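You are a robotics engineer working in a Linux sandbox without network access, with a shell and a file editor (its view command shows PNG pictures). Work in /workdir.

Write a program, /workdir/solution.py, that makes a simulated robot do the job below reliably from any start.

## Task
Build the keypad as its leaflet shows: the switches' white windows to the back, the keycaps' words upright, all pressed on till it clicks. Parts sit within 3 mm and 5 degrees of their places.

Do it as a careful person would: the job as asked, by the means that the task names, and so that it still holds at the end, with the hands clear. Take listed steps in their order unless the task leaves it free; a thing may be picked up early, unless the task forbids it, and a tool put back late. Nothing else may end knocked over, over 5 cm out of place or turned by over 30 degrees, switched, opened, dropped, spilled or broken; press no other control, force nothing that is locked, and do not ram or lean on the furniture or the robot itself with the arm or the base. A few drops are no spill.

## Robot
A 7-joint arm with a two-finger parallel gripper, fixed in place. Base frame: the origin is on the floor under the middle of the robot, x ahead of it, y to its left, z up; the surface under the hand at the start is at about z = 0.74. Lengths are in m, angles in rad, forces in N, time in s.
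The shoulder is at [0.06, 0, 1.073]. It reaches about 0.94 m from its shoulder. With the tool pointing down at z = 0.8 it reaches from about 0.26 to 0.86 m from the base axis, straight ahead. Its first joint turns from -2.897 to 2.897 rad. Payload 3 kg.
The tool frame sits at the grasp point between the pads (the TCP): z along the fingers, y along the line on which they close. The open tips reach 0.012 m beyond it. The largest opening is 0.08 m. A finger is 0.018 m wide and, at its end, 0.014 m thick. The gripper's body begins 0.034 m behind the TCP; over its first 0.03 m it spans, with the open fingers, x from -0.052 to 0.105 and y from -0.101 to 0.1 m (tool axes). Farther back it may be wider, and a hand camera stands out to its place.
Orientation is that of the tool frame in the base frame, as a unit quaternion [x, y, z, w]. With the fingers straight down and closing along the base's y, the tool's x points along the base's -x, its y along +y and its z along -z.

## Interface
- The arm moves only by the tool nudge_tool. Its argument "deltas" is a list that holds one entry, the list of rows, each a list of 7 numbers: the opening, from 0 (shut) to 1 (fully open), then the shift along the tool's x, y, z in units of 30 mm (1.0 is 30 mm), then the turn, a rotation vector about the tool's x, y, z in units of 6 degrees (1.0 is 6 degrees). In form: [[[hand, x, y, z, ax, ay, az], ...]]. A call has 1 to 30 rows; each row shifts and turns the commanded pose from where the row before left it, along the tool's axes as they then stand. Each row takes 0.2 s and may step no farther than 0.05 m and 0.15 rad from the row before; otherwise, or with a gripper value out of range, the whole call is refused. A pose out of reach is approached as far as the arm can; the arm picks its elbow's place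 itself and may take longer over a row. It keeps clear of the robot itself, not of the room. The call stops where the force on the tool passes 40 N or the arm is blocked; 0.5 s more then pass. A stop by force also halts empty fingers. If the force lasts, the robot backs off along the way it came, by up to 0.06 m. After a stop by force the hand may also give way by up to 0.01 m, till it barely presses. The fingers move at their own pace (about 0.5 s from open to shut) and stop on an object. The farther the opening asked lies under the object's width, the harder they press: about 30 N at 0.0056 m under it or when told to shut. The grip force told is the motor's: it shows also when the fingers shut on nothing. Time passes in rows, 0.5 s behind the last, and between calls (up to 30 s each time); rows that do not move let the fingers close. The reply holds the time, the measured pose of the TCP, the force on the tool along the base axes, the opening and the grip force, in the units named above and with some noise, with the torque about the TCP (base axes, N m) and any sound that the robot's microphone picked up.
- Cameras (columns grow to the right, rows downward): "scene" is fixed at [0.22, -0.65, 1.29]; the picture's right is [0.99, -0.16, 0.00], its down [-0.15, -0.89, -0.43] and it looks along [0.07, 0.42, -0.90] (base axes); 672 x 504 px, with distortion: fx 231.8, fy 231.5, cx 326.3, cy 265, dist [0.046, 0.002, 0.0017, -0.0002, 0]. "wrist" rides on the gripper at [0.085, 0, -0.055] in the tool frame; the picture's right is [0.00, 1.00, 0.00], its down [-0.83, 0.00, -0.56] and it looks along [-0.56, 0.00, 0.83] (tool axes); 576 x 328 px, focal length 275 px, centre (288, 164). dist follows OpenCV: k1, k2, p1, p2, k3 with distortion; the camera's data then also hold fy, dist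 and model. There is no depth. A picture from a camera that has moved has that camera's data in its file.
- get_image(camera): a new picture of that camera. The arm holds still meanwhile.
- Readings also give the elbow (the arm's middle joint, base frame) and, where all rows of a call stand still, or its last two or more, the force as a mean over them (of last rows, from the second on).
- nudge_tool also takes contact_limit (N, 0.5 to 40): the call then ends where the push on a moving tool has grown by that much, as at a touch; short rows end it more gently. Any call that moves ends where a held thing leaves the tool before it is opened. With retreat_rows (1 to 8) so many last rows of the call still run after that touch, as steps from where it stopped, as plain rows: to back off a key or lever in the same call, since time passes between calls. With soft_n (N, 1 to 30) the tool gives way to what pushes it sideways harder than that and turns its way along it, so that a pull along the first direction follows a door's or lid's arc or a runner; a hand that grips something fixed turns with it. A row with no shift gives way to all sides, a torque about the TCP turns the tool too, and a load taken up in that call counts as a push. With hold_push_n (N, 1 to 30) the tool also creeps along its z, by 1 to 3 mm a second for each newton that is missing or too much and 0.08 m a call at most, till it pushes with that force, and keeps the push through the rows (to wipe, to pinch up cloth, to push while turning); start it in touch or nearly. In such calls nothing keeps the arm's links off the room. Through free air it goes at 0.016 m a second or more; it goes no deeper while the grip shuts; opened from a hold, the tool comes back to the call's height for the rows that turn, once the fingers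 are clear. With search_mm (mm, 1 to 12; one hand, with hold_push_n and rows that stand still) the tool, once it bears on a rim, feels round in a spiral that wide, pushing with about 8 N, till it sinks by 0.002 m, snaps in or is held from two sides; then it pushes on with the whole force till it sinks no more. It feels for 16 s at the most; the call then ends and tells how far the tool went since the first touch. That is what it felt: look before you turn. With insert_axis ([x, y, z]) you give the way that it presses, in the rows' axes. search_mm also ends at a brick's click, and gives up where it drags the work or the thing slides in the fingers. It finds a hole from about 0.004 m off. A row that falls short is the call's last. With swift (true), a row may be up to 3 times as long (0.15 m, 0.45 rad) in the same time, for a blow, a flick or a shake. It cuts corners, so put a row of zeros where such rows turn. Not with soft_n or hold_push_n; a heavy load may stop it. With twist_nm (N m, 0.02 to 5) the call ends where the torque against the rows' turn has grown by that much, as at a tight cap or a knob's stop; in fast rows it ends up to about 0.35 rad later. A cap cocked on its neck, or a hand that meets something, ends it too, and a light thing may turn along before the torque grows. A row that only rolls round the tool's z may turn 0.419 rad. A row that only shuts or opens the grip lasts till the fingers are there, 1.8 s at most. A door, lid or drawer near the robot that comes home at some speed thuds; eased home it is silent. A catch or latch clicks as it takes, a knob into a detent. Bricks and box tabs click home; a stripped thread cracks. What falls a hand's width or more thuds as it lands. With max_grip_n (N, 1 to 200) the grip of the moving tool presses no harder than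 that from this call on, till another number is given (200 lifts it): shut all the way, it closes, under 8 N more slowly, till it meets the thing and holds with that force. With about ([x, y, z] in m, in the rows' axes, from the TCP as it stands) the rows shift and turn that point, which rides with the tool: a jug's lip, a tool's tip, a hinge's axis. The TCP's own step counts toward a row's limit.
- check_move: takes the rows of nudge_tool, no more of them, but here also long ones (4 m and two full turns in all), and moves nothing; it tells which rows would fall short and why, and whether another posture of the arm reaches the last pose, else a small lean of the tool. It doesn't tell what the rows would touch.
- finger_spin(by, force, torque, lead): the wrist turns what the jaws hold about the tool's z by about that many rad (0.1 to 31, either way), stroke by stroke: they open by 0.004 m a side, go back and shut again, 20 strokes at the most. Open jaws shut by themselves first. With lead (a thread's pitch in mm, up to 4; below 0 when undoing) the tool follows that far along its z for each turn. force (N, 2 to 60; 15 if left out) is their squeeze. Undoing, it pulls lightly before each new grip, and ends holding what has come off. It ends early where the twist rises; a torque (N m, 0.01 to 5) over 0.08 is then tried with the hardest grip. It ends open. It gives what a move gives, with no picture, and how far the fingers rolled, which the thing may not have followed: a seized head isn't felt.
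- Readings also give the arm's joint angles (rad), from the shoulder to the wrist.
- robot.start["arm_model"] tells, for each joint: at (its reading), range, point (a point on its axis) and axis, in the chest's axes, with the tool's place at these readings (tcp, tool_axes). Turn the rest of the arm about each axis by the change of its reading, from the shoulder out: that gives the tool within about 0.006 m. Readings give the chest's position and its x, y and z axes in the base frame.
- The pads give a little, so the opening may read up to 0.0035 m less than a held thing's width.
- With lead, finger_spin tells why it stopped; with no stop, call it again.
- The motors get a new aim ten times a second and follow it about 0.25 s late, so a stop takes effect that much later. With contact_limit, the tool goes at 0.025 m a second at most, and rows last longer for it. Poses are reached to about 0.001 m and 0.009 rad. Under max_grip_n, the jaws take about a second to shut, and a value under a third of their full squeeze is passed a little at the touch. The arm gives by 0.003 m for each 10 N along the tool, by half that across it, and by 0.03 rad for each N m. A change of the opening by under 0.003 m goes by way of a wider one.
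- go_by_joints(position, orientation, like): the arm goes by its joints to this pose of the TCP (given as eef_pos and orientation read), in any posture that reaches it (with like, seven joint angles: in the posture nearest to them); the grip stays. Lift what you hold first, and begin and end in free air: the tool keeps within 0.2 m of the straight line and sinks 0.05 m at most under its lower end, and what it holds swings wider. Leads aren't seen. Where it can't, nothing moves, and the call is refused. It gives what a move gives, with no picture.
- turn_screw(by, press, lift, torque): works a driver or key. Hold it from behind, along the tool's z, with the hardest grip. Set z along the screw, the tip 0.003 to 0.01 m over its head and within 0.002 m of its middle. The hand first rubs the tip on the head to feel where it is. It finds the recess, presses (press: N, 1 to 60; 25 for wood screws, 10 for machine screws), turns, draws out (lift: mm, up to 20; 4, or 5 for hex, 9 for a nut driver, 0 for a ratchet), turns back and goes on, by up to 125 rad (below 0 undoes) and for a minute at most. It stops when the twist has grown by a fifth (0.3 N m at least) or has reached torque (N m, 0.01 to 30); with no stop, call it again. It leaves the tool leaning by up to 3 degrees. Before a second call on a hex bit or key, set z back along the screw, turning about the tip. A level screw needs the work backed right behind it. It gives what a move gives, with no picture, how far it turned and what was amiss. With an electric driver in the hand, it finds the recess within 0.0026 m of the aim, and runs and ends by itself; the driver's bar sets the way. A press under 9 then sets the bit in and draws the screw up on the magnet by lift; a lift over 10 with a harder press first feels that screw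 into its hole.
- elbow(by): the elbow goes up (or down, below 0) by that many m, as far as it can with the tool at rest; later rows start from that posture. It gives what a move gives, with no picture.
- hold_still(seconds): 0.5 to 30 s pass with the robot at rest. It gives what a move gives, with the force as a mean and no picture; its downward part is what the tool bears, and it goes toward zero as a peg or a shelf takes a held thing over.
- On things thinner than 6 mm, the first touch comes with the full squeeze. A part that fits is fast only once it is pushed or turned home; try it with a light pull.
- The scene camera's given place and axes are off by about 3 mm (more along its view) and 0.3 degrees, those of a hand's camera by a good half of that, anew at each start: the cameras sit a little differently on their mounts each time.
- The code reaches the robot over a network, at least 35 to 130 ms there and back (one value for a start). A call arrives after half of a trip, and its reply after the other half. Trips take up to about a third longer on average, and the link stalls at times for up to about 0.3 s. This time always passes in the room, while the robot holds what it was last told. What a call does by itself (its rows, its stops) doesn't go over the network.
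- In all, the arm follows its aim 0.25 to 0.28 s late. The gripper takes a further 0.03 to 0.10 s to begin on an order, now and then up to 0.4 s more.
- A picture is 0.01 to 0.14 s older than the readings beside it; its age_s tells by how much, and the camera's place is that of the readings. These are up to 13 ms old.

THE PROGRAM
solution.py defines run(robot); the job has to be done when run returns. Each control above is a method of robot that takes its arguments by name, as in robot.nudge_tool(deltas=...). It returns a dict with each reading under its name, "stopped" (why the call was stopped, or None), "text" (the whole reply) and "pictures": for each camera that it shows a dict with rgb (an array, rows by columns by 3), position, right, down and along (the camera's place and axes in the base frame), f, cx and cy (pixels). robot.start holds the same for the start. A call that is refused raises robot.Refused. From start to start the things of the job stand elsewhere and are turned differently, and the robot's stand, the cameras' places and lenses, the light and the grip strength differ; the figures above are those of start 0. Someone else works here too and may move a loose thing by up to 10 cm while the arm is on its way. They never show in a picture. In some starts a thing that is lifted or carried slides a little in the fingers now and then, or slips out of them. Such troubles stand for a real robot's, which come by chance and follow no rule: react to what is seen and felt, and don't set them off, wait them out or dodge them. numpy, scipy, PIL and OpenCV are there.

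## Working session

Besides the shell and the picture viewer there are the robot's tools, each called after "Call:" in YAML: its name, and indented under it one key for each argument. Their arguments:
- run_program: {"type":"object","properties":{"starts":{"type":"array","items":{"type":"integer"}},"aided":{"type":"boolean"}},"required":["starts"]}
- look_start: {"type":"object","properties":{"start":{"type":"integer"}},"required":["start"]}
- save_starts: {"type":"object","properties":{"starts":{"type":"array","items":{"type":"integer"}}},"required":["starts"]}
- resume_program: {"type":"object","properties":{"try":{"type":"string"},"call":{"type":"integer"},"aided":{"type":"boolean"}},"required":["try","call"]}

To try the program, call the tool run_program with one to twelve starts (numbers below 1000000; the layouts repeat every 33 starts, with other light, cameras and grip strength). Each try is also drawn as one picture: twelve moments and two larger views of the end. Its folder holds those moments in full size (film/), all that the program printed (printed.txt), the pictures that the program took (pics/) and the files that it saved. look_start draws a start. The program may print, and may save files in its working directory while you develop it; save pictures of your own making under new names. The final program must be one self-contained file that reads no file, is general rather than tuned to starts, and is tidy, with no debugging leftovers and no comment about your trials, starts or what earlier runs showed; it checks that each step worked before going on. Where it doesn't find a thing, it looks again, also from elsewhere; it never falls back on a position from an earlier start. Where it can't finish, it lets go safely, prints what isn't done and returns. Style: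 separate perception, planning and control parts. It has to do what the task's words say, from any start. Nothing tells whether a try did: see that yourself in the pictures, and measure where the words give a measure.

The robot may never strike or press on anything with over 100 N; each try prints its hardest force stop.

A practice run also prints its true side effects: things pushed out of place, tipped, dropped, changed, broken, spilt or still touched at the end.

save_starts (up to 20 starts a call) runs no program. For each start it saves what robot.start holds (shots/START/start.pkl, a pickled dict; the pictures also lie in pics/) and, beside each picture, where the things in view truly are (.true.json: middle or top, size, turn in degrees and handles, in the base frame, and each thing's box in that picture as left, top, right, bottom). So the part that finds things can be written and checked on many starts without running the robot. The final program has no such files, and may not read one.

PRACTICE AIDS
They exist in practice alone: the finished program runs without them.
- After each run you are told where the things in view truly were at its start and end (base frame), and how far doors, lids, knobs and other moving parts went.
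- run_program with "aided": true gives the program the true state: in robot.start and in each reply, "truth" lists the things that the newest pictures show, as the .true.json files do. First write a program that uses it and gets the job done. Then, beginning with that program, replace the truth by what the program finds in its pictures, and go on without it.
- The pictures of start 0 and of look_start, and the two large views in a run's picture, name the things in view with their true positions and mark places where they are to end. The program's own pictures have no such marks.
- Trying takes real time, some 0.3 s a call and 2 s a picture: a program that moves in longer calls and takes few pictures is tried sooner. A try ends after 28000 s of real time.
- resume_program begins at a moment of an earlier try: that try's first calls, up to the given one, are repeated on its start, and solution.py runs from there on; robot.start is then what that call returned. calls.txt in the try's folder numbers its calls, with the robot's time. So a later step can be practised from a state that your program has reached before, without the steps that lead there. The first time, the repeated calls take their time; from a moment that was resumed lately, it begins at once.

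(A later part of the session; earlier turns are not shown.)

Call:
run_program:
  starts: [78,79,71,77,66,81,82,83,85,86,88,89]

```text
start 78: the program ran to its end; ended at 1950 s after 756 calls; force stops 1, the hardest at 40 N; side effects: none; picture: runs/039_start78/film.png
truly, at the start (base frame, m): keypad board middle [0.774, -0.085, 0.766], turned 91.0 degrees; switch plate middle [0.763, -0.139, 0.754], turned -94.0 degrees; key switch middle [0.433, 0.031, 0.749], turned 53.0 degrees; red keycap middle [0.45, -0.182, 0.745], turned -134.0 degrees; key switch middle [0.447, -0.035, 0.749], turned -30.0 degrees; green keycap middle [0.76, -0.302, 0.745], turned 88.0 degrees; key switch middle [0.715, -0.388, 0.749], turned 62.0 degrees; yellow keycap middle [0.769, -0.36, 0.745], turned 118.0 degrees; key switch middle [0.691, 0.161, 0.749], turned -146.0 degrees; blue keycap middle [0.493, -0.188, 0.745], turned 130.0 degrees; key switch middle [0.558, -0.321, 0.755], turned 78.0 degrees; white keycap middle [0.443, -0.374, 0.745], turned -134.0 degrees; key switch middle [0.604, -0.037, 0.748], turned 90.0 degrees; purple keycap middle [0.686, -0.351, 0.749], turned -95.0 degrees; key switch middle [0.773, 0.085, 0.749], turned -60.0 degrees; orange keycap middle [0.582, -0.268, 0.745], turned -136.0 degrees
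truly, at the end (base frame, m): keypad board middle [0.426, 0.006, 0.761], turned -56.0 degrees; switch plate middle [0.409, 0.055, 0.746], turned 114.0 degrees; key switch middle [0.455, 0.043, 0.748], turned 59.0 degrees; red keycap middle [0.451, -0.179, 0.745], turned -133.0 degrees; green keycap middle [0.76, -0.302, 0.745], turned 88.0 degrees; key switch middle [0.715, -0.388, 0.749], turned 62.0 degrees; yellow keycap middle [0.769, -0.36, 0.745], turned 118.0 degrees; key switch middle [0.691, 0.161, 0.749], turned -146.0 degrees; blue keycap middle [0.493, -0.188, 0.745], turned 130.0 degrees; key switch middle [0.562, -0.326, 0.754], turned 60.0 degrees; white keycap middle [0.443, -0.375, 0.745], turned -133.0 degrees; key switch middle [0.604, -0.037, 0.748], turned 90.0 degrees; purple keycap middle [0.687, -0.351, 0.749], turned -94.0 degrees; key switch middle [0.773, 0.085, 0.749], turned -60.0 degrees; orange keycap middle [0.582, -0.268, 0.745], turned -136.0 degrees; knurled knob middle [0.717, -0.278, 0.748], turned 109.0 degrees
Trouble: the fingers met something beside the board.
Trouble: there is no free place for the board.
Trouble: the fingers do not hold the board as they should.
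Trouble: the fingers do not hold the board as they should.
Trouble: the arm was stopped on its way.
Trouble: the fingers do not hold the board as they should.
Trouble: there is no free place for the board.
Trouble: the fingers do not hold the board as they should.
Trouble: the arm was stopped on its way.
Trouble: the fingers do not hold the board as they should.
Not done: board, plate, switch for the red key, switch for the white key, switch for the green key, switch for the purple key, switch for the yellow key, switch for the orange key, switch for the blue key, red keycap, white keycap, green keycap, purple keycap, yellow keycap, orange keycap, blue keycap, front knob, back knob

start 79: the program ran to its end; ended at 3720 s after 1534 calls; force stops 0; side effects: none; picture: runs/039_start79/film.png
truly, at the start (base frame, m): keypad board middle [0.753, -0.159, 0.768], turned 116.0 degrees; switch plate middle [0.759, -0.204, 0.754], turned -90.0 degrees; key switch middle [0.681, -0.359, 0.755], turned 96.0 degrees; red keycap middle [0.747, -0.391, 0.745], turned 117.0 degrees; key switch middle [0.502, -0.096, 0.749], turned 105.0 degrees; green keycap middle [0.618, -0.399, 0.751], turned -33.0 degrees; key switch middle [0.442, -0.113, 0.749], turned 160.0 degrees; yellow keycap middle [0.45, -0.26, 0.745], turned -162.0 degrees; key switch middle [0.671, -0.083, 0.748], turned 33.0 degrees; blue keycap middle [0.528, -0.444, 0.75], turned -154.0 degrees; key switch middle [0.715, -0.031, 0.755], turned -93.0 degrees; white keycap middle [0.478, -0.159, 0.745], turned 89.0 degrees; key switch middle [0.647, 0.101, 0.749], turned 57.0 degrees; purple keycap middle [0.352, -0.367, 0.745], turned -172.0 degrees; key switch middle [0.6,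 0.152, 0.749], turned 14.0 degrees; orange keycap middle [0.401, -0.227, 0.745], turned 110.0 degrees
truly, at the end (base frame, m): keypad board middle [0.559, -0.205, 0.769], turned -90.0 degrees; switch plate middle [0.56, -0.205, 0.764], turned -90.0 degrees; red keycap middle [0.543, -0.151, 0.779], turned -90.0 degrees; green keycap middle [0.543, -0.173, 0.779], turned -90.0 degrees; yellow keycap middle [0.543, -0.195, 0.779], turned -90.0 degrees; blue keycap middle [0.544, -0.217, 0.779], turned -90.0 degrees; white keycap middle [0.575, -0.162, 0.779], turned -89.0 degrees; purple keycap middle [0.575, -0.184, 0.779], turned -89.0 degrees; orange keycap middle [0.576, -0.206, 0.779], turned -90.0 degrees; knurled knob middle [0.543, -0.251, 0.779], turned 166.0 degrees; knurled knob middle [0.575, -0.251, 0.779], turned 126.0 degrees; keypad base middle [0.56, -0.205, 0.756], turned -90.0 degrees; plate rest middle [0.715, -0.205, 0.747], turned -90.0 degrees; keycap board middle [0.623, -0.389, 0.743], turned -97.0 degrees; switch rack middle [0.654, -0.005, 0.746], turned -90.0 degrees; keypad leaflet middle [0.924, -0.205, 0.873], turned -90.0 degrees
Trouble: there is no free place for the board.
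Trouble: the fingers met something beside the switch.
Trouble: no switch is to be seen.
Trouble: no switch is to be seen.
Trouble: no switch is to be seen.
Trouble: no switch is to be seen.
The keypad is built.

start 71: the program ran to its end; ended at 1533 s after 803 calls; force stops 0; side effects: none; picture: runs/039_start71/film.png
truly, at the start (base frame, m): keypad board middle [0.58, 0.617, 0.759], turned -42.0 degrees; switch plate middle [0.694, 0.489, 0.754], turned -43.0 degrees; key switch middle [0.505, 0.301, 0.749], turned -16.0 degrees; red keycap middle [0.836, 0.388, 0.745], turned -109.0 degrees; key switch middle [0.301, 0.514, 0.749], turned 72.0 degrees; green keycap middle [0.727, 0.209, 0.751], turned 3.0 degrees; key switch middle [0.452, 0.469, 0.755], turned -108.0 degrees; yellow keycap middle [0.565, 0.148, 0.745], turned 1.0 degrees; key switch middle [0.453, 0.277, 0.749], turned 176.0 degrees; blue keycap middle [0.595, 0.183, 0.745], turned 106.0 degrees; key switch middle [0.375, 0.576, 0.749], turned 173.0 degrees; white keycap middle [0.564, 0.255, 0.745], turned 97.0 degrees; key switch middle [0.417, 0.315, 0.749], turned -74.0 degrees; purple keycap middle [0.853, 0.336, 0.745], turned -110.0 degrees; key switch middle [0.593, 0.521, 0.748], turned -117.0 degrees; orange keycap middle [0.633, 0.241, 0.748], turned 143.0 degrees
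truly, at the end (base frame, m): keypad board middle [0.575, 0.357, 0.769], turned -45.0 degrees; switch plate middle [0.576, 0.357, 0.764], turned -45.0 degrees; red keycap middle [0.526, 0.384, 0.779], turned -45.0 degrees; green keycap middle [0.542, 0.368, 0.779], turned -45.0 degrees; yellow keycap middle [0.558, 0.353, 0.779], turned -45.0 degrees; blue keycap middle [0.573, 0.337, 0.779], turned -45.0 degrees; white keycap middle [0.557, 0.399, 0.779], turned -45.0 degrees; purple keycap middle [0.572, 0.383, 0.779], turned -45.0 degrees; orange keycap middle [0.588, 0.368, 0.779], turned -45.0 degrees; knurled knob middle [0.597, 0.313, 0.779], turned -162.0 degrees; knurled knob middle [0.619, 0.336, 0.779], turned -27.0 degrees; keypad base middle [0.576, 0.357, 0.756], turned -45.0 degrees; plate rest middle [0.665, 0.455, 0.747], turned -43.0 degrees; switch rack middle [0.517, 0.55, 0.746], turned -42.0 degrees; keycap board middle [0.753, 0.251, 0.743], turned -45.0 degrees; keypad leaflet middle [0.821, 0.601, 0.873], turned -44.0 degrees
Trouble: the fingers cannot get at the orange keycap.
The keypad is built.

start 77: the program ran to its end; ended at 2550 s after 1229 calls; force stops 0; side effects: none; picture: runs/039_start77/film.png
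truly, at the start (base frame, m): keypad board middle [0.68, 0.048, 0.751], turned -159.0 degrees; switch plate middle [0.759, -0.254, 0.754], turned -90.0 degrees; key switch middle [0.788, -0.111, 0.749], turned -9.0 degrees; red keycap middle [0.562, -0.46, 0.751], turned -74.0 degrees; key switch middle [0.466, -0.244, 0.749], turned 131.0 degrees; green keycap middle [0.397, -0.349, 0.745], turned 15.0 degrees; key switch middle [0.385, -0.215, 0.749], turned 93.0 degrees; yellow keycap middle [0.35, -0.312, 0.745], turned 169.0 degrees; key switch middle [0.655, -0.142, 0.749], turned -2.0 degrees; blue keycap middle [0.751, -0.5, 0.745], turned -63.0 degrees; key switch middle [0.784, -0.047, 0.749], turned -164.0 degrees; white keycap middle [0.657, -0.48, 0.751], turned -69.0 degrees; key switch middle [0.599, -0.148, 0.749], turned -172.0 degrees; purple keycap middle [0.713, -0.478, 0.745], turned 9.0 degrees; key switch middle [0.474, -0.184, 0.749], turned 38.0 degrees; orange keycap middle [0.683, -0.521, 0.751], turned 104.0 degrees
truly, at the end (base frame, m): keypad board middle [0.558, -0.254, 0.769], turned -90.0 degrees; switch plate middle [0.558, -0.254, 0.764], turned -90.0 degrees; red keycap middle [0.542, -0.2, 0.779], turned -90.0 degrees; green keycap middle [0.542, -0.222, 0.779], turned -90.0 degrees; yellow keycap middle [0.542, -0.244, 0.779], turned -90.0 degrees; blue keycap middle [0.542, -0.266, 0.779], turned -90.0 degrees; white keycap middle [0.574, -0.211, 0.779], turned -90.0 degrees; purple keycap middle [0.574, -0.233, 0.779], turned -90.0 degrees; orange keycap middle [0.574, -0.255, 0.779], turned -90.0 degrees; knurled knob middle [0.542, -0.3, 0.779], turned 29.0 degrees; knurled knob middle [0.395, -0.389, 0.748],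 turned 84.0 degrees; keypad base middle [0.558, -0.254, 0.756], turned -90.0 degrees; keycap board middle [0.602, -0.451, 0.743], turned -88.0 degrees; copper heat sink middle [0.55, -0.584, 0.756], turned -90.0 degrees; copper heat sink middle [0.622, -0.584, 0.756], turned -90.0 degrees; computer module middle [0.55, -0.646, 0.757], turned -90.0 degrees
Trouble: the white keycap is no longer as it was seen.
Trouble: the keypad is no longer where it was.
Trouble: the keypad is no longer where it was.
Trouble: the keypad is no longer where it was.
Trouble: the keypad is no longer where it was.
Trouble: the keypad is no longer where it was.
Trouble: the keypad is no longer where it was.
Trouble: the keypad is no longer where it was.
Trouble: the keypad is no longer where it was.
Trouble: the keypad is no longer where it was.
Trouble: the keypad is no longer where it was.
Not done: back knob

start 66: the program ran to its end; ended at 1619 s after 819 calls; force stops 0; side effects: none; picture: runs/039_start66/film.png
truly, at the start (base frame, m): keypad board middle [0.366, -0.615, 0.765], turned -82.0 degrees; switch plate middle [0.423, -0.637, 0.754], turned -136.0 degrees; key switch middle [0.581, -0.518, 0.749], turned 51.0 degrees; red keycap middle [0.189, -0.777, 0.751], turned 35.0 degrees; key switch middle [0.365, -0.291, 0.749], turned 136.0 degrees; green keycap middle [0.324, -0.37, 0.745], turned -94.0 degrees; key switch middle [0.424, -0.468, 0.755], turned -100.0 degrees; yellow keycap middle [0.132, -0.659, 0.751], turned -86.0 degrees; key switch middle [0.543, -0.469, 0.755], turned -155.0 degrees; blue keycap middle [0.183, -0.523, 0.745], turned -43.0 degrees; key switch middle [0.256, -0.697, 0.755], turned -23.0 degrees; white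 keycap middle [0.17, -0.593, 0.751], turned 5.0 degrees; key switch middle [0.579, -0.444, 0.749], turned -65.0 degrees; purple keycap middle [0.077, -0.628, 0.745], turned -69.0 degrees; key switch middle [0.206, -0.48, 0.749], turned -36.0 degrees; orange keycap middle [0.098, -0.421, 0.745], turned -41.0 degrees
truly, at the end (base frame, m): switch plate middle [0.286, -0.505, 0.764], turned -135.0 degrees; red keycap middle [0.313, -0.455, 0.779], turned -135.0 degrees; green keycap middle [0.298, -0.471, 0.779], turned -135.0 degrees; yellow keycap middle [0.282, -0.486, 0.779], turned -135.0 degrees; blue keycap middle [0.267, -0.502, 0.779], turned -135.0 degrees; white keycap middle [0.328, -0.486, 0.779], turned -134.0 degrees; purple keycap middle [0.313, -0.501, 0.779], turned -135.0 degrees; orange keycap middle [0.297, -0.517, 0.779], turned -135.0 degrees; knurled knob middle [0.265, -0.548, 0.779], turned 43.0 degrees; knurled knob middle [0.242, -0.526, 0.779], turned -64.0 degrees; keypad base middle [0.286, -0.505, 0.756], turned -135.0 degrees; plate rest middle [0.392, -0.606, 0.747], turned -136.0 degrees; switch rack middle [0.456, -0.448, 0.746], turned -137.0 degrees; keycap board middle [0.18, -0.682, 0.743], turned -135.0 degrees; keypad leaflet middle [0.534, -0.748, 0.873], turned -134.0 degrees; copper heat sink middle [0.098, -0.782, 0.756], turned -135.0 degrees
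Trouble: the fingers do not hold the board as they should.
The keypad is built.

start 81: the program ran to its end; ended at 1937 s after 976 calls; force stops 0; side effects: none; picture: runs/039_start81/film.png
truly, at the start (base frame, m): keypad board middle [0.722, -0.185, 0.767], turned 179.0 degrees; switch plate middle [0.766, -0.22, 0.756], turned -83.0 degrees; key switch middle [0.441, -0.094, 0.749], turned 31.0 degrees; red keycap middle [0.723, -0.38, 0.745], turned 145.0 degrees; key switch middle [0.763, 0.009, 0.755], turned 100.0 degrees; green keycap middle [0.801, -0.458, 0.745], turned 61.0 degrees; key switch middle [0.791, -0.098, 0.749], turned 42.0 degrees; yellow keycap middle [0.481, -0.37, 0.745], turned -28.0 degrees; key switch middle [0.495, -0.058, 0.749], turned -78.0 degrees; blue keycap middle [0.775, -0.411, 0.745], turned -119.0 degrees; key switch middle [0.379, -0.066, 0.749], turned -148.0 degrees; white keycap middle [0.601, -0.312, 0.745], turned 3.0 degrees; key switch middle [0.577, 0.041, 0.755], turned -58.0 degrees; purple keycap middle [0.64, -0.461, 0.751], turned -63.0 degrees; key switch middle [0.78, -0.364, 0.749], turned -123.0 degrees; orange keycap middle [0.446, -0.252, 0.745], turned 107.0 degrees
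truly, at the end (base frame, m): keypad board middle [0.56, -0.205, 0.769], turned -90.0 degrees; switch plate middle [0.56, -0.205, 0.764], turned -90.0 degrees; red keycap middle [0.544, -0.151, 0.779], turned -91.0 degrees; green keycap middle [0.544, -0.173, 0.779], turned -90.0 degrees; yellow keycap middle [0.544, -0.195, 0.779], turned -90.0 degrees; blue keycap middle [0.544, -0.217, 0.779], turned -90.0 degrees; white keycap middle [0.576, -0.162, 0.779], turned -90.0 degrees; purple keycap middle [0.576, -0.184, 0.779], turned -90.0 degrees; orange keycap middle [0.576, -0.206, 0.779], turned -90.0 degrees; knurled knob middle [0.544, -0.251, 0.779], turned -121.0 degrees; knurled knob middle [0.576, -0.251, 0.779], turned 168.0 degrees; keypad base middle [0.56, -0.205, 0.756], turned -90.0 degrees; plate rest middle [0.729, -0.227, 0.747], turned -85.0 degrees; keycap board middle [0.61, -0.405, 0.743], turned -90.0 degrees; switch rack middle [0.672, 0.001, 0.746], turned -93.0 degrees; keypad leaflet middle [0.924, -0.205, 0.873], turned -90.0 degrees
Trouble: the fingers met something beside the switch.
Trouble: the switch is no longer as it was seen.
Trouble: the arm was stopped on its way.
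Trouble: the arm was stopped on its way.
The keypad is built.

start 82: the program ran to its end; ended at 2070 s after 1062 calls; force stops 0; side effects: none; picture: runs/039_start82/film.png
truly, at the start (base frame, m): keypad board middle [0.762, 0.031, 0.753], turned 103.0 degrees; switch plate middle [0.747, -0.207, 0.754], turned -80.0 degrees; key switch middle [0.453, 0.046, 0.749], turned -51.0 degrees; red keycap middle [0.48, -0.48, 0.745], turned -148.0 degrees; key switch middle [0.407, -0.222, 0.749], turned -51.0 degrees; green keycap middle [0.746, -0.454, 0.745], turned -123.0 degrees; key switch middle [0.643, -0.098, 0.748], turned 177.0 degrees; yellow keycap middle [0.44, -0.273, 0.745], turned -164.0 degrees; key switch middle [0.72, -0.109, 0.748], turned 11.0 degrees; blue keycap middle [0.786, -0.346, 0.745], turned 29.0 degrees; key switch middle [0.564, 0.07, 0.749], turned -43.0 degrees; white keycap middle [0.749, -0.391, 0.745], turned -80.0 degrees; key switch middle [0.401, -0.164, 0.749], turned 84.0 degrees; purple keycap middle [0.458, -0.372, 0.745], turned 109.0 degrees; key switch middle [0.658, 0.093, 0.749], turned -79.0 degrees; orange keycap middle [0.533, -0.321, 0.749], turned 113.0 degrees
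truly, at the end (base frame, m): keypad board middle [0.558, -0.205, 0.769], turned -90.0 degrees; switch plate middle [0.558, -0.205, 0.764], turned -90.0 degrees; red keycap middle [0.542, -0.151, 0.779], turned -90.0 degrees; green keycap middle [0.542, -0.173, 0.779], turned -90.0 degrees; yellow keycap middle [0.542, -0.195, 0.779], turned -90.0 degrees; blue keycap middle [0.542, -0.217, 0.779], turned -90.0 degrees; white keycap middle [0.574, -0.162, 0.779], turned -90.0 degrees; purple keycap middle [0.574, -0.184, 0.781], turned -89.0 degrees; orange keycap middle [0.574, -0.206, 0.779], turned -91.0 degrees; knurled knob middle [0.542, -0.251, 0.779], turned 122.0 degrees; knurled knob middle [0.574, -0.251, 0.779], turned 101.0 degrees; keypad base middle [0.558, -0.205, 0.756], turned -90.0 degrees; plate rest middle [0.704, -0.215, 0.747], turned -80.0 degrees; switch rack middle [0.635, -0.02, 0.746], turned -90.0 degrees; keycap board middle [0.61, -0.405, 0.743], turned -90.0 degrees; keypad leaflet middle [0.924, -0.205, 0.873], turned -90.0 degrees
Trouble: the arm was stopped on its way.
Trouble: the keypad is no longer where it was.
The keypad is built.

start 83: the program ran to its end; ended at 1733 s after 925 calls; force stops 0; side effects: none; picture: runs/039_start83/film.png
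truly, at the start (base frame, m): keypad board middle [0.754, -0.058, 0.765], turned 13.0 degrees; switch plate middle [0.81, -0.126, 0.754], turned -103.0 degrees; key switch middle [0.744, 0.197, 0.749], turned 60.0 degrees; red keycap middle [0.81, -0.298, 0.745], turned -145.0 degrees; key switch middle [0.753, 0.071, 0.755], turned 53.0 degrees; green keycap middle [0.504, -0.196, 0.745], turned 82.0 degrees; key switch middle [0.458, -0.202, 0.749], turned -130.0 degrees; yellow keycap middle [0.769, -0.37, 0.745], turned -41.0 degrees; key switch middle [0.525, -0.101, 0.749], turned 167.0 degrees; blue keycap middle [0.748, -0.317, 0.75], turned -80.0 degrees; key switch middle [0.535, 0.123, 0.749], turned -2.0 degrees; white keycap middle [0.634, -0.216, 0.745], turned 67.0 degrees; key switch middle [0.658, 0.153, 0.755], turned -68.0 degrees; purple keycap middle [0.518, -0.278, 0.745], turned -11.0 degrees; key switch middle [0.628, 0.209, 0.749], turned 16.0 degrees; orange keycap middle [0.444, -0.063, 0.745], turned -36.0 degrees
truly, at the end (base frame, m): keypad board middle [0.61, -0.105, 0.769], turned -90.0 degrees; switch plate middle [0.609, -0.105, 0.764], turned -90.0 degrees; red keycap middle [0.593, -0.051, 0.779], turned -90.0 degrees; green keycap middle [0.593, -0.073, 0.779], turned -90.0 degrees; yellow keycap middle [0.593, -0.095, 0.779], turned -90.0 degrees; blue keycap middle [0.593, -0.117, 0.779], turned -90.0 degrees; white keycap middle [0.625, -0.062, 0.779], turned -90.0 degrees; purple keycap middle [0.625, -0.084, 0.779], turned -90.0 degrees; orange keycap middle [0.625, -0.106, 0.779], turned -88.0 degrees; knurled knob middle [0.626, -0.151, 0.779], turned -101.0 degrees; knurled knob middle [0.594, -0.151, 0.779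], turned 77.0 degrees; keypad base middle [0.609, -0.105, 0.756], turned -90.0 degrees; plate rest middle [0.795, -0.107, 0.747], turned -95.0 degrees; keycap board middle [0.66, -0.307, 0.743], turned -90.0 degrees; switch rack middle [0.712, 0.095, 0.746], turned -99.0 degrees; keypad leaflet middle [0.981, -0.105, 0.873], turned -91.0 degrees
Trouble: the arm was stopped on its way.
Trouble: the arm was stopped on its way.
The keypad is built.

start 85: the program ran to its end; ended at 1545 s after 710 calls; force stops 0; side effects: none; picture: runs/039_start85/film.png
truly, at the start (base frame, m): keypad board middle [0.699, 0.142, 0.765], turned -50.0 degrees; switch plate middle [0.759, 0.096, 0.754], turned -90.0 degrees; key switch middle [0.417, 0.228, 0.749], turned 7.0 degrees; red keycap middle [0.489, 0.03, 0.745], turned 58.0 degrees; key switch middle [0.392, 0.126, 0.749], turned -148.0 degrees; green keycap middle [0.813, -0.054, 0.745], turned 166.0 degrees; key switch middle [0.478, 0.282, 0.748], turned -68.0 degrees; yellow keycap middle [0.547, -0.162, 0.751], turned -180.0 degrees; key switch middle [0.65, 0.377, 0.749], turned 71.0 degrees; blue keycap middle [0.772, -0.061, 0.745], turned 106.0 degrees; key switch middle [0.443, 0.104, 0.749], turned -82.0 degrees; white keycap middle [0.875, -0.05, 0.745], turned -96.0 degrees; key switch middle [0.48, 0.143, 0.749], turned 126.0 degrees; purple keycap middle [0.594, -0.012, 0.745], turned -1.0 degrees; key switch middle [0.481, 0.331, 0.749], turned -67.0 degrees; orange keycap middle [0.743, -0.014, 0.745], turned -110.0 degrees
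truly, at the end (base frame, m): keypad board middle [0.559, 0.095, 0.769], turned -90.0 degrees; switch plate middle [0.559, 0.095, 0.764], turned -90.0 degrees; key switch middle [0.543, 0.105, 0.768], turned -90.0 degrees; red keycap middle [0.544, 0.149, 0.779], turned -91.0 degrees; key switch middle [0.575, 0.094, 0.768], turned -90.0 degrees; green keycap middle [0.813, -0.054, 0.745], turned 166.0 degrees; key switch middle [0.576, 0.138, 0.768], turned -90.0 degrees; yellow keycap middle [0.547, -0.162, 0.751], turned -180.0 degrees; key switch middle [0.544, 0.127, 0.768], turned -90.0 degrees; blue keycap middle [0.772, -0.061, 0.745], turned 106.0 degrees; white keycap middle [0.875, -0.05, 0.745], turned -96.0 degrees; key switch middle [0.543, 0.083, 0.768], turned -91.0 degrees; purple keycap middle [0.594, -0.012, 0.745], turned -1.0 degrees; key switch middle [0.576, 0.116, 0.768], turned -90.0 degrees; orange keycap middle [0.743, -0.014, 0.745], turned -110.0 degrees; knurled knob middle [0.823, -0.153, 0.748], turned -151.0 degrees
Trouble: the fingers cannot get at the white keycap.
Trouble: the fingers cannot get at the white keycap.
Trouble: the fingers cannot get at the white keycap.
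Trouble: the fingers cannot get at the white keycap.
Trouble: the fingers cannot get at the white keycap.
Trouble: the fingers cannot get at the white keycap.
Trouble: the fingers cannot get at the white keycap.
Trouble: the fingers cannot get at the white keycap.
Trouble: the fingers cannot get at the white keycap.
Trouble: the fingers cannot get at the white keycap.
Not done: white keycap, green keycap, purple keycap, yellow keycap, orange keycap, blue keycap, front knob, back knob

start 86: the program ran to its end; ended at 3480 s after 1535 calls; force stops 0; side effects: none; picture: runs/039_start86/film.png
truly, at the start (base frame, m): keypad board middle [0.704, -0.195, 0.765], turned 23.0 degrees; switch plate middle [0.762, -0.145, 0.754], turned -93.0 degrees; key switch middle [0.601, 0.131, 0.749], turned 14.0 degrees; red keycap middle [0.452, -0.201, 0.745], turned 136.0 degrees; key switch middle [0.615, -0.062, 0.748], turned -163.0 degrees; green keycap middle [0.752, -0.368, 0.745], turned 26.0 degrees; key switch middle [0.481, -0.072, 0.749], turned 64.0 degrees; yellow keycap middle [0.566, -0.357, 0.751], turned 111.0 degrees; key switch middle [0.787, 0.081, 0.749], turned -154.0 degrees; blue keycap middle [0.644, -0.359, 0.751], turned 64.0 degrees; key switch middle [0.751, -0.308, 0.749], turned -119.0 degrees; white keycap middle [0.778, -0.412, 0.745], turned -120.0 degrees; key switch middle [0.758, -0.026, 0.749], turned -174.0 degrees; purple keycap middle [0.706, -0.411, 0.745], turned -123.0 degrees; key switch middle [0.574, 0.212, 0.749], turned -132.0 degrees; orange keycap middle [0.398, -0.363, 0.745], turned -22.0 degrees
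truly, at the end (base frame, m): keypad board middle [0.559, -0.155, 0.769], turned -90.0 degrees; switch plate middle [0.559, -0.155, 0.764], turned -90.0 degrees; red keycap middle [0.543, -0.101, 0.779], turned -90.0 degrees; key switch middle [0.575, -0.112, 0.768], turned -90.0 degrees; green keycap middle [0.543, -0.123, 0.779], turned -90.0 degrees; yellow keycap middle [0.543, -0.145, 0.779], turned -90.0 degrees; key switch middle [0.575, -0.156, 0.768], turned -90.0 degrees; blue keycap middle [0.543, -0.167, 0.779], turned -90.0 degrees; white keycap middle [0.575, -0.112, 0.779], turned -90.0 degrees; purple keycap middle [0.575, -0.134, 0.779], turned -90.0 degrees; key switch middle [0.575, -0.134, 0.768], turned -90.0 degrees; orange keycap middle [0.575, -0.156, 0.779], turned -90.0 degrees; knurled knob middle [0.573, -0.217, 0.775], turned -112.0 degrees; knurled knob middle [0.543, -0.201, 0.779], turned 28.0 degrees; keypad base middle [0.559, -0.155, 0.756], turned -90.0 degrees; plate rest middle [0.718, -0.144, 0.747], turned -93.0 degrees
Trouble: the fingers met something beside the board.
Trouble: the arm was stopped on its way.
Trouble: the fingers met something beside the purple keycap.
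Trouble: the arm was stopped on its way.
Trouble: the fingers do not hold the knob as they should.
Trouble: there is no free way for the arm.
Trouble: the knob is no longer as it was seen.
Trouble: the fingers do not hold the knob as they should.
Trouble: the arm was stopped on its way.
Trouble: no knob is to be seen.
Trouble: the fingers do not hold the knob as they should.
Trouble: the fingers do not hold the knob as they should.
Trouble: the fingers do not hold the knob as they should.
Trouble: the fingers do not hold the knob as they should.
Trouble: the knob does not show in its seat.
Not done: back knob

start 88: the program ran to its end; ended at 1739 s after 886 calls; force stops 1, the hardest at 40 N; side effects: none; picture: runs/039_start88/film.png
truly, at the start (base frame, m): keypad board middle [0.464, -0.017, 0.752], turned -58.0 degrees; switch plate middle [0.759, -0.204, 0.754], turned -90.0 degrees; key switch middle [0.764, -0.084, 0.749], turned 121.0 degrees; red keycap middle [0.652, -0.327, 0.75], turned -59.0 degrees; key switch middle [0.786, 0.015, 0.749], turned 91.0 degrees; green keycap middle [0.621, -0.37, 0.751], turned -116.0 degrees; key switch middle [0.598, 0.018, 0.755], turned -57.0 degrees; yellow keycap middle [0.727, -0.35, 0.745], turned -72.0 degrees; key switch middle [0.739, -0.004, 0.755], turned -119.0 degrees; blue keycap middle [0.764, -0.41, 0.745], turned 110.0 degrees; key switch middle [0.663, -0.096, 0.749], turned 76.0 degrees; white keycap middle [0.713, -0.448, 0.745], turned -22.0 degrees; key switch middle [0.55, 0.09, 0.749], turned -136.0 degrees; purple keycap middle [0.482, -0.374, 0.745], turned 18.0 degrees; key switch middle [0.666, 0.03, 0.755], turned -179.0 degrees; orange keycap middle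 [0.604, -0.313, 0.745], turned 25.0 degrees
truly, at the end (base frame, m): keypad board middle [0.558, -0.206, 0.769], turned -89.0 degrees; switch plate middle [0.559, -0.205, 0.764], turned -89.0 degrees; red keycap middle [0.542, -0.152, 0.779], turned -87.0 degrees; green keycap middle [0.542, -0.174, 0.779], turned -89.0 degrees; yellow keycap middle [0.542, -0.196, 0.779], turned -89.0 degrees; blue keycap middle [0.543, -0.218, 0.779], turned -89.0 degrees; white keycap middle [0.574, -0.162, 0.779], turned -89.0 degrees; purple keycap middle [0.574, -0.184, 0.779], turned -90.0 degrees; orange keycap middle [0.575, -0.206, 0.779], turned -89.0 degrees; knurled knob middle [0.575, -0.252, 0.779], turned -136.0 degrees; knurled knob middle [0.543, -0.252, 0.779], turned 1.0 degrees; keypad base middle [0.559, -0.205, 0.756], turned -89.0 degrees; plate rest middle [0.715, -0.205, 0.747], turned -90.0 degrees; switch rack middle [0.635, -0.02, 0.746], turned -90.0 degrees; keycap board middle [0.61, -0.407, 0.743], turned -91.0 degrees; keypad leaflet middle [0.915, -0.172, 0.873], turned -92.0 degrees
Trouble: the fingers do not hold the red keycap as they should.
The keypad is built.

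start 89: the program ran to its end; ended at 1517 s after 787 calls; force stops 0; side effects: none; picture: runs/039_start89/film.png
truly, at the start (base frame, m): keypad board middle [0.431, 0.068, 0.753], turned -18.0 degrees; switch plate middle [0.732, -0.1, 0.754], turned -89.0 degrees; key switch middle [0.688, 0.163, 0.749], turned -105.0 degrees; red keycap middle [0.426, -0.061, 0.745], turned 61.0 degrees; key switch middle [0.459, 0.204, 0.749], turned 67.0 degrees; green keycap middle [0.799, -0.299, 0.745], turned 15.0 degrees; key switch middle [0.395, -0.124, 0.749], turned 30.0 degrees; yellow keycap middle [0.447, -0.145, 0.745], turned -166.0 degrees; key switch middle [0.548, 0.037, 0.755], turned -133.0 degrees; blue keycap middle [0.738, -0.319, 0.745], turned -40.0 degrees; key switch middle [0.643, 0.181, 0.749], turned 64.0 degrees; white keycap middle [0.566, -0.225, 0.751], turned -179.0 degrees; key switch middle [0.62, 0.071, 0.754], turned -134.0 degrees; purple keycap middle [0.511, -0.284, 0.749], turned -91.0 degrees; key switch middle [0.775, 0.1, 0.749], turned -163.0 degrees; orange keycap middle [0.483, -0.064, 0.745], turned 129.0 degrees
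truly, at the end (base frame, m): keypad board middle [0.559, -0.105, 0.769], turned -90.0 degrees; switch plate middle [0.559, -0.105, 0.764], turned -90.0 degrees; red keycap middle [0.543, -0.051, 0.779], turned -92.0 degrees; green keycap middle [0.543, -0.073, 0.779], turned -90.0 degrees; yellow keycap middle [0.543, -0.095, 0.779], turned -90.0 degrees; blue keycap middle [0.543, -0.117, 0.779], turned -90.0 degrees; white keycap middle [0.575, -0.062, 0.779], turned -90.0 degrees; purple keycap middle [0.575, -0.084, 0.779], turned -90.0 degrees; orange keycap middle [0.575, -0.106, 0.779], turned -90.0 degrees; knurled knob middle [0.543, -0.151, 0.779], turned 42.0 degrees; knurled knob middle [0.575, -0.151, 0.779], turned 150.0 degrees; keypad base middle [0.559, -0.105, 0.756], turned -90.0 degrees; plate rest middle [0.688, -0.102, 0.747], turned -89.0 degrees; switch rack middle [0.609, 0.065, 0.746], turned -86.0 degrees; keycap board middle [0.6, -0.297, 0.743], turned -93.0 degrees; keypad leaflet middle [0.924, -0.105, 0.873], turned -90.0 degrees
Trouble: the fingers met something beside the switch.
Trouble: the purple keycap is no longer as it was seen.
The keypad is built.
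```

```bash
cd /workdir && cat dev/lg.sh; cat dev/trace.py; W=200 dev/lg.sh 039_start78 | head -120
```

```text
#!/bin/bash
# summary of logs
for d in "$@"; do echo "== $d"; grep -E "MISHAP|WEIGHT|INSEAT True|STRAY|FORCE|passed its|left the|TEXT|PRESS|DRAG|NO GRASP|pop|thud|nothing at|Error|END|seated.*( inf | -?[2-9]\.[0-9] ov| 1\.[6-9] ov)" /workdir/runs/$d/log.txt | grep -v "fit rise" | cut -c1-${W:-150} | sed 's/ q \[.*//' ; echo "search $(grep -c SEARCH /workdir/runs/$d/log.txt) picks $(grep -c picked /workdir/runs/$d/log.txt) surveys $(grep -c '] survey' /workdir/runs/$d/log.txt) joints $(grep -c go_by /workdir/runs/$d/joints.txt)"; done


# ---- development trace ----
import time as _time, pickle as _pickle, traceback as _tb
np.set_printoptions(suppress=True, linewidth=200, precision=2)
_jl = open('joints.txt', 'w', buffering=1); _log = open('log.txt', 'w', buffering=1); _S = dict(n=0, pic=0, clock=0, t0=_time.time(), scout=None, kp={}, calls=[])
def L(*a): print('[%4d %4.0fs p%d]' % (_S['n'], _S['clock'], _S['pic']), *a, file=_log)
def fmt(p): return '%s yaw %.1f tilt %.1f' % (np.round(p[:3, 3] * 1e3, 1), heading(p[:3, 0]) / DEG, tilt_of(p) / DEG)
class Spy:
    def __init__(s, robot): s.r = robot; s.start = robot.start; s.Refused = robot.Refused
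    def __getattr__(s, k):
        def f(**kw):
            r = getattr(s.r, k)(**kw); _S['n'] += 1; _S['clock'] = r.get('clock', _S['clock']); _S['pic'] += k == 'get_image'
            if 'width' in r: _S['calls'].append((k, kw, {a: b for a, b in r.items() if a not in ('pictures', 'text')})); _S['last'] = r; print(_S['n'], k, len(kw.get('deltas', [[]])[0]), r['clock'], r['eef_pos'], r['joint angles'], r['elbow'], r['width'], r['force'], file=_jl)
            if r.get('heard'): L('   HEARD', r['heard'], r['eef_pos'])
            if 'search_mm' in kw: L('   SEARCH', r['eef_pos'], r['force'], ' | '.join(l for l in r['text'].split('\n') if l.split(':')[0] not in ('clock','eef_pos','orientation','force','mean force','ft_torque','width','grip_force','joint angles','elbow','chest position','chest axes') and not l.startswith('joints allow'))[:300])
            elif r['stopped']: L('   stopped', r['stopped'][:110], r['eef_pos'], r['force'])
            elif 'short' in r['text']: L('   TEXT', [l for l in r['text'].split('\n') if 'short' in l], r.get('joint angles'))
            elif 'force' in r and np.linalg.norm(r['force']) > 9: L('   FORCE', r['eef_pos'], r['force'])
            if _S.get('verbose') and k != 'get_image': _S['verbose'](r)
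            return r
        return f
def wrap(owner, name, after=None, before=None):
    g = globals() if owner is None else None
    old = g[name] if g else getattr(owner, name)
    def new(*a, **k):
        if before: before(*a, **k)
        r = old(*a, **k)
        if after: after(r, *a, **k)
        return r
    if g: g[name] = new
    else: setattr(owner, name, new)
_views = {}
def _pic(v, arm):
    v.no = _S['pic']; _views[v.no] = (v.tool, arm.width); _S['scout'] and _S['kp'].update({v.no: (_S['scout'].place.keypad, _S['scout'].place.done)})
wrap(Arm, 'picture', _pic)
def _fit(r, shape, pose, views, *a, **k):
    import sys
    who = sys._getframe(2).f_code.co_name
    if who in ('pick', 'follow_keypad', 'regard_held', 'fit_at_seat'):
        L('  fit', who, [v.no for v in views], 'score %.2f' % r.score, 'moved', step_between(pose, r.pose) * [1e3, 1e3, 1e3, 57.3, 57.3, 57.3])
wrap(None, 'fit_shape', _fit)
def _conv(r, kind, fit, views):
    o = overlap(kind, fit.pose[None], views)
    L('  seen', kind.name, [v.no for v in views], fmt(fit.pose), 'edge %.2f ov %.2f' % (fit.score, o[0][0] / o[1][0]), 'word %.2f %.2f' % word_match(kind.word, fit.pose, views) if kind.word else '', 'belief %.2f' % r)
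wrap(None, 'conviction', _conv)
wrap(None, 'refind', lambda r, shape, pose, *a: L('  refind %.2f' % r.score, fmt(r.pose), step_between(pose, r.pose) * [1e3, 1e3, 1e3, 57.3, 57.3, 57.3]))
wrap(None, 'find_base', lambda r, *a: L('  find_base %.2f' % r.score, fmt(r.pose)))
wrap(Scout, 'examine', lambda r, s, kind, lead, *a: (r is None and L('  nothing at', lead * 1e3), a and L('  STRAY lead', apply(inverse(s.place.keypad), lead) * 1e3, 'found' if r else 'not found')))
wrap(Scout, 'take_stock', lambda r, s: (L('survey', [v.no for v in s.overview], 'keypad', fmt(s.place.keypad), 'leaflet', fmt(inverse(s.place.frame) @ s.place.leaflet)), _S.update(scout=s),
     cv2.imwrite('relief%d.png' % _S['pic'], cv2.applyColorMap(np.uint8(np.clip((s.place.obstacles().heights.T[::-2, ::2] - BENCH) * 5000, 0, 255)), cv2.COLORMAP_VIRIDIS))))
def _grasp(g, kin, relief, kind, pose, seat, *a):
    if g is None: L('  NO GRASP')
    else: L('  grasp', 'MOUNTS' if g.mounts else 'rest %.0f' % ((best_rest(kind, g.hold, g.grip)[0] or 0) / DEG), 'hold', kind.holds.index(g.hold), 'r %.3f' % kin.polar(g.tool)[1], 'twist %.0f lean %.0f pitch %.0f askew %.0f open %.1f' % (kin.polar(g.tool)[3] / DEG, 180 - tilt_of(g.tool) / DEG, 180 - tilt_of(g.grip) / DEG, np.linalg.norm(step_between(pose @ g.hold.frame @ g.grip, g.tool)[3:]) / DEG, (g.opening - g.hold.width) * 1e3), 'tip', apply(g.grip, (0, 0, TIP))[[0, 2]] * 1e3)
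    if g is None or not g.mounts:
        sl, _ = relief.window(pose[:3, 3], 0.3); _pickle.dump((relief.frame, sl, relief.heights[sl].astype(np.float32), kind.name, pose, seat), open('plan%d.pkl' % _S['n'], 'wb'))
wrap(None, 'plan_grasp', _grasp)
wrap(Fitter, 'mount', before=lambda s, step: L('STEP', step.name, 'real %.0f' % (_time.time() - _S['t0'])))
wrap(Fitter, 'pick', lambda r, s, sighting, grasp: L('  picked w %.1f' % (s.arm.width * 1e3), 'off', (s.held.grip - grasp.grip)[:3, 3] * 1e3))
wrap(Fitter, 'let_go', before=lambda s: L('  let go', fmt(s.arm.pose), 'F', s.arm.force))
wrap(Fitter, 'press', lambda r, s, step: L('  PRESSED', s.arm.clicked))
wrap(Scout, 'shows_in_seat', lambda r, s, step: s.close_ups and L('  INSEAT', r))
wrap(Arm, 'weigh', lambda r, s: L('  WEIGHT %.2f' % r))
def _share(r, *a):
    import sys
    if sys._getframe(2).f_code.co_name == 'pick': L('  share %.2f' % r)
wrap(None, 'share_shown', _share)
wrap(Fitter, 'drag', before=lambda s, g: L('  DRAG'))
wrap(None, 'rise_of', lambda r, step, keypad, count, views: L('  seated', step.name, '%.1f' % (r * 1e3), 'ov %.2f' % np.divide(*overlap(step.kind, (keypad @ step.seat)[None], views))[0], 'kp', fmt(keypad)))
def _creep0(s, target, *a):
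    _S['rows'] = []; R = s.place.keypad[:3, :3]
    _S['verbose'] = lambda r: _S['rows'].append('%.1f,%.1f,%.1f(%.0f,%.0f,%.1f)' % (*((np.array(r['eef_pos']) - target[:3, 3]) @ R * 1e3), *(np.array(r.get('mean force', r['force'])) @ R)))
def _creep1(r, *a): _S['verbose'] = None; _S['rows'] and L('  creep', ' '.join(_S['rows']))
wrap(Fitter, 'creep', _creep1, _creep0)
_init = Mishap.__init__
def _mis(s, *a): r = _S['last']; L('MISHAP', *a, r['eef_pos'], 'w', r['width'], 'q', r['joint angles']); _init(s, *a)
Mishap.__init__ = _mis
_run = run
def run(robot):
    try: _run(Spy(robot))
    except Exception: L(_tb.format_exc()); print(_tb.format_exc()[-900:])
    L('END real %.0f' % (_time.time() - _S['t0']))
    s = _S['scout']
    if s: _pickle.dump(dict(calls=_S['calls'], kp=_S['kp'], views=_views, mount=s.arm.camera.mount, grey=s.arm.camera.grey, cream=s.arm.camera.cream, keypad=s.place.keypad, frame=s.place.frame, leaflet=s.place.leaflet, done=s.place.done), open('state.pkl', 'wb'))
== 039_start78
[  47  100s p18]   WEIGHT 0.67
[  69  162s p21]   WEIGHT 0.68
[  86  208s p24] MISHAP the fingers met something beside the board [0.3986, -0.275, 0.7571] w 0.0651
[ 116  277s p35]   WEIGHT 0.71
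[ 138  343s p38]   WEIGHT 0.70
[ 157  400s p41]   WEIGHT 0.89
[ 184  475s p44]   WEIGHT 0.67
[ 205  534s p47]   WEIGHT 0.66
[ 226  595s p50]   WEIGHT 0.65
[ 226  595s p50] MISHAP there is no free place for the board [0.3481, -0.3987, 0.7802] w 0.0569
[ 266  689s p61]   WEIGHT 0.79
[ 292  768s p64]   WEIGHT 0.61
[ 316  833s p67]   WEIGHT 0.71
[ 336  888s p70]    FORCE [0.451, -0.2415, 0.7642] [0.1, 0.6, 12.2]
[ 336  888s p70] MISHAP the fingers do not hold the board as they should [0.451, -0.2415, 0.7642] w 0.0265
[ 337  890s p70]    FORCE [0.451, -0.2415, 0.7642] [0.1, 0.2, 12.7]
[ 365  958s p81]   STRAY lead [114. -70.  -6.] found
[ 376  996s p82]   WEIGHT 0.36
[ 396 1050s p85]   WEIGHT 0.78
[ 421 1121s p88]   WEIGHT 0.71
[ 443 1186s p91]   WEIGHT 0.58
[ 464 1239s p94]    stopped stopped in row 5: the held thing left the tool; the commanded pose is now the measured one [0.4644, -0.2704, 0.7835] [0.5, -0.5, 0.0]
[ 464 1239s p94] MISHAP the fingers do not hold the board as they should [0.4644, -0.2704, 0.7835] w 0.0
[ 500 1320s p105]   WEIGHT 0.65
[ 501 1323s p105]    stopped stopped in row 11: the held thing left the tool; the commanded pose is now the measured one [0.4821, -0.0956, 0.8117] [-0.1, -0.5, -0.2]
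[ 501 1323s p105] MISHAP the arm was stopped on its way [0.4821, -0.0956, 0.8117] w 0.0
[ 527 1369s p114]   STRAY lead [ 66. -70.  -6.] found
[ 535 1397s p115]   WEIGHT 0.74
[ 537 1405s p115]    stopped stopped in row 5: the force on the tool passed its limit at 40 N (the readings are from after the stop); the c [0.4408, 0.1479, 0.7612] [-0.3, -0.6, 0.0]
[ 555 1454s p118]   WEIGHT 0.69
[ 577 1518s p121] MISHAP the fingers do not hold the board as they should [0.3321, -0.2719, 0.7562] w 0.0605
[ 613 1603s p132]   WEIGHT 0.73
[ 637 1676s p135]   WEIGHT 0.70
[ 637 1676s p135] MISHAP there is no free place for the board [0.4146, 0.1482, 0.7807] w 0.057
[ 679 1777s p146]    stopped stopped in row 5: the held thing left the tool; the commanded pose is now the measured one [0.3643, 0.1306, 0.7813] [0.6, -1.1, 0.6]
[ 679 1777s p146] MISHAP the fingers do not hold the board as they should [0.3643, 0.1306, 0.7813] w 0.0002
[ 718 1871s p157]   WEIGHT 0.62
[ 719 1875s p157]    stopped stopped in row 16: the held thing left the tool; the commanded pose is now the measured one [0.4418, -0.0526, 0.8122] [0.2, -1.0, -0.2]
[ 719 1875s p157] MISHAP the arm was stopped on its way [0.4418, -0.0526, 0.8122] w 0.0
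[ 752 1944s p168]    FORCE [0.4131, -0.015, 0.7676] [0.0, 0.2, 16.6]
[ 752 1944s p168] MISHAP the fingers do not hold the board as they should [0.4131, -0.015, 0.7676] w 0.0233
[ 753 1945s p168]    FORCE [0.4131, -0.015, 0.7676] [0.0, -0.3, 16.4]
[ 756 1950s p168] END real 1641
search 0 picks 21 surveys 10 joints 15
```

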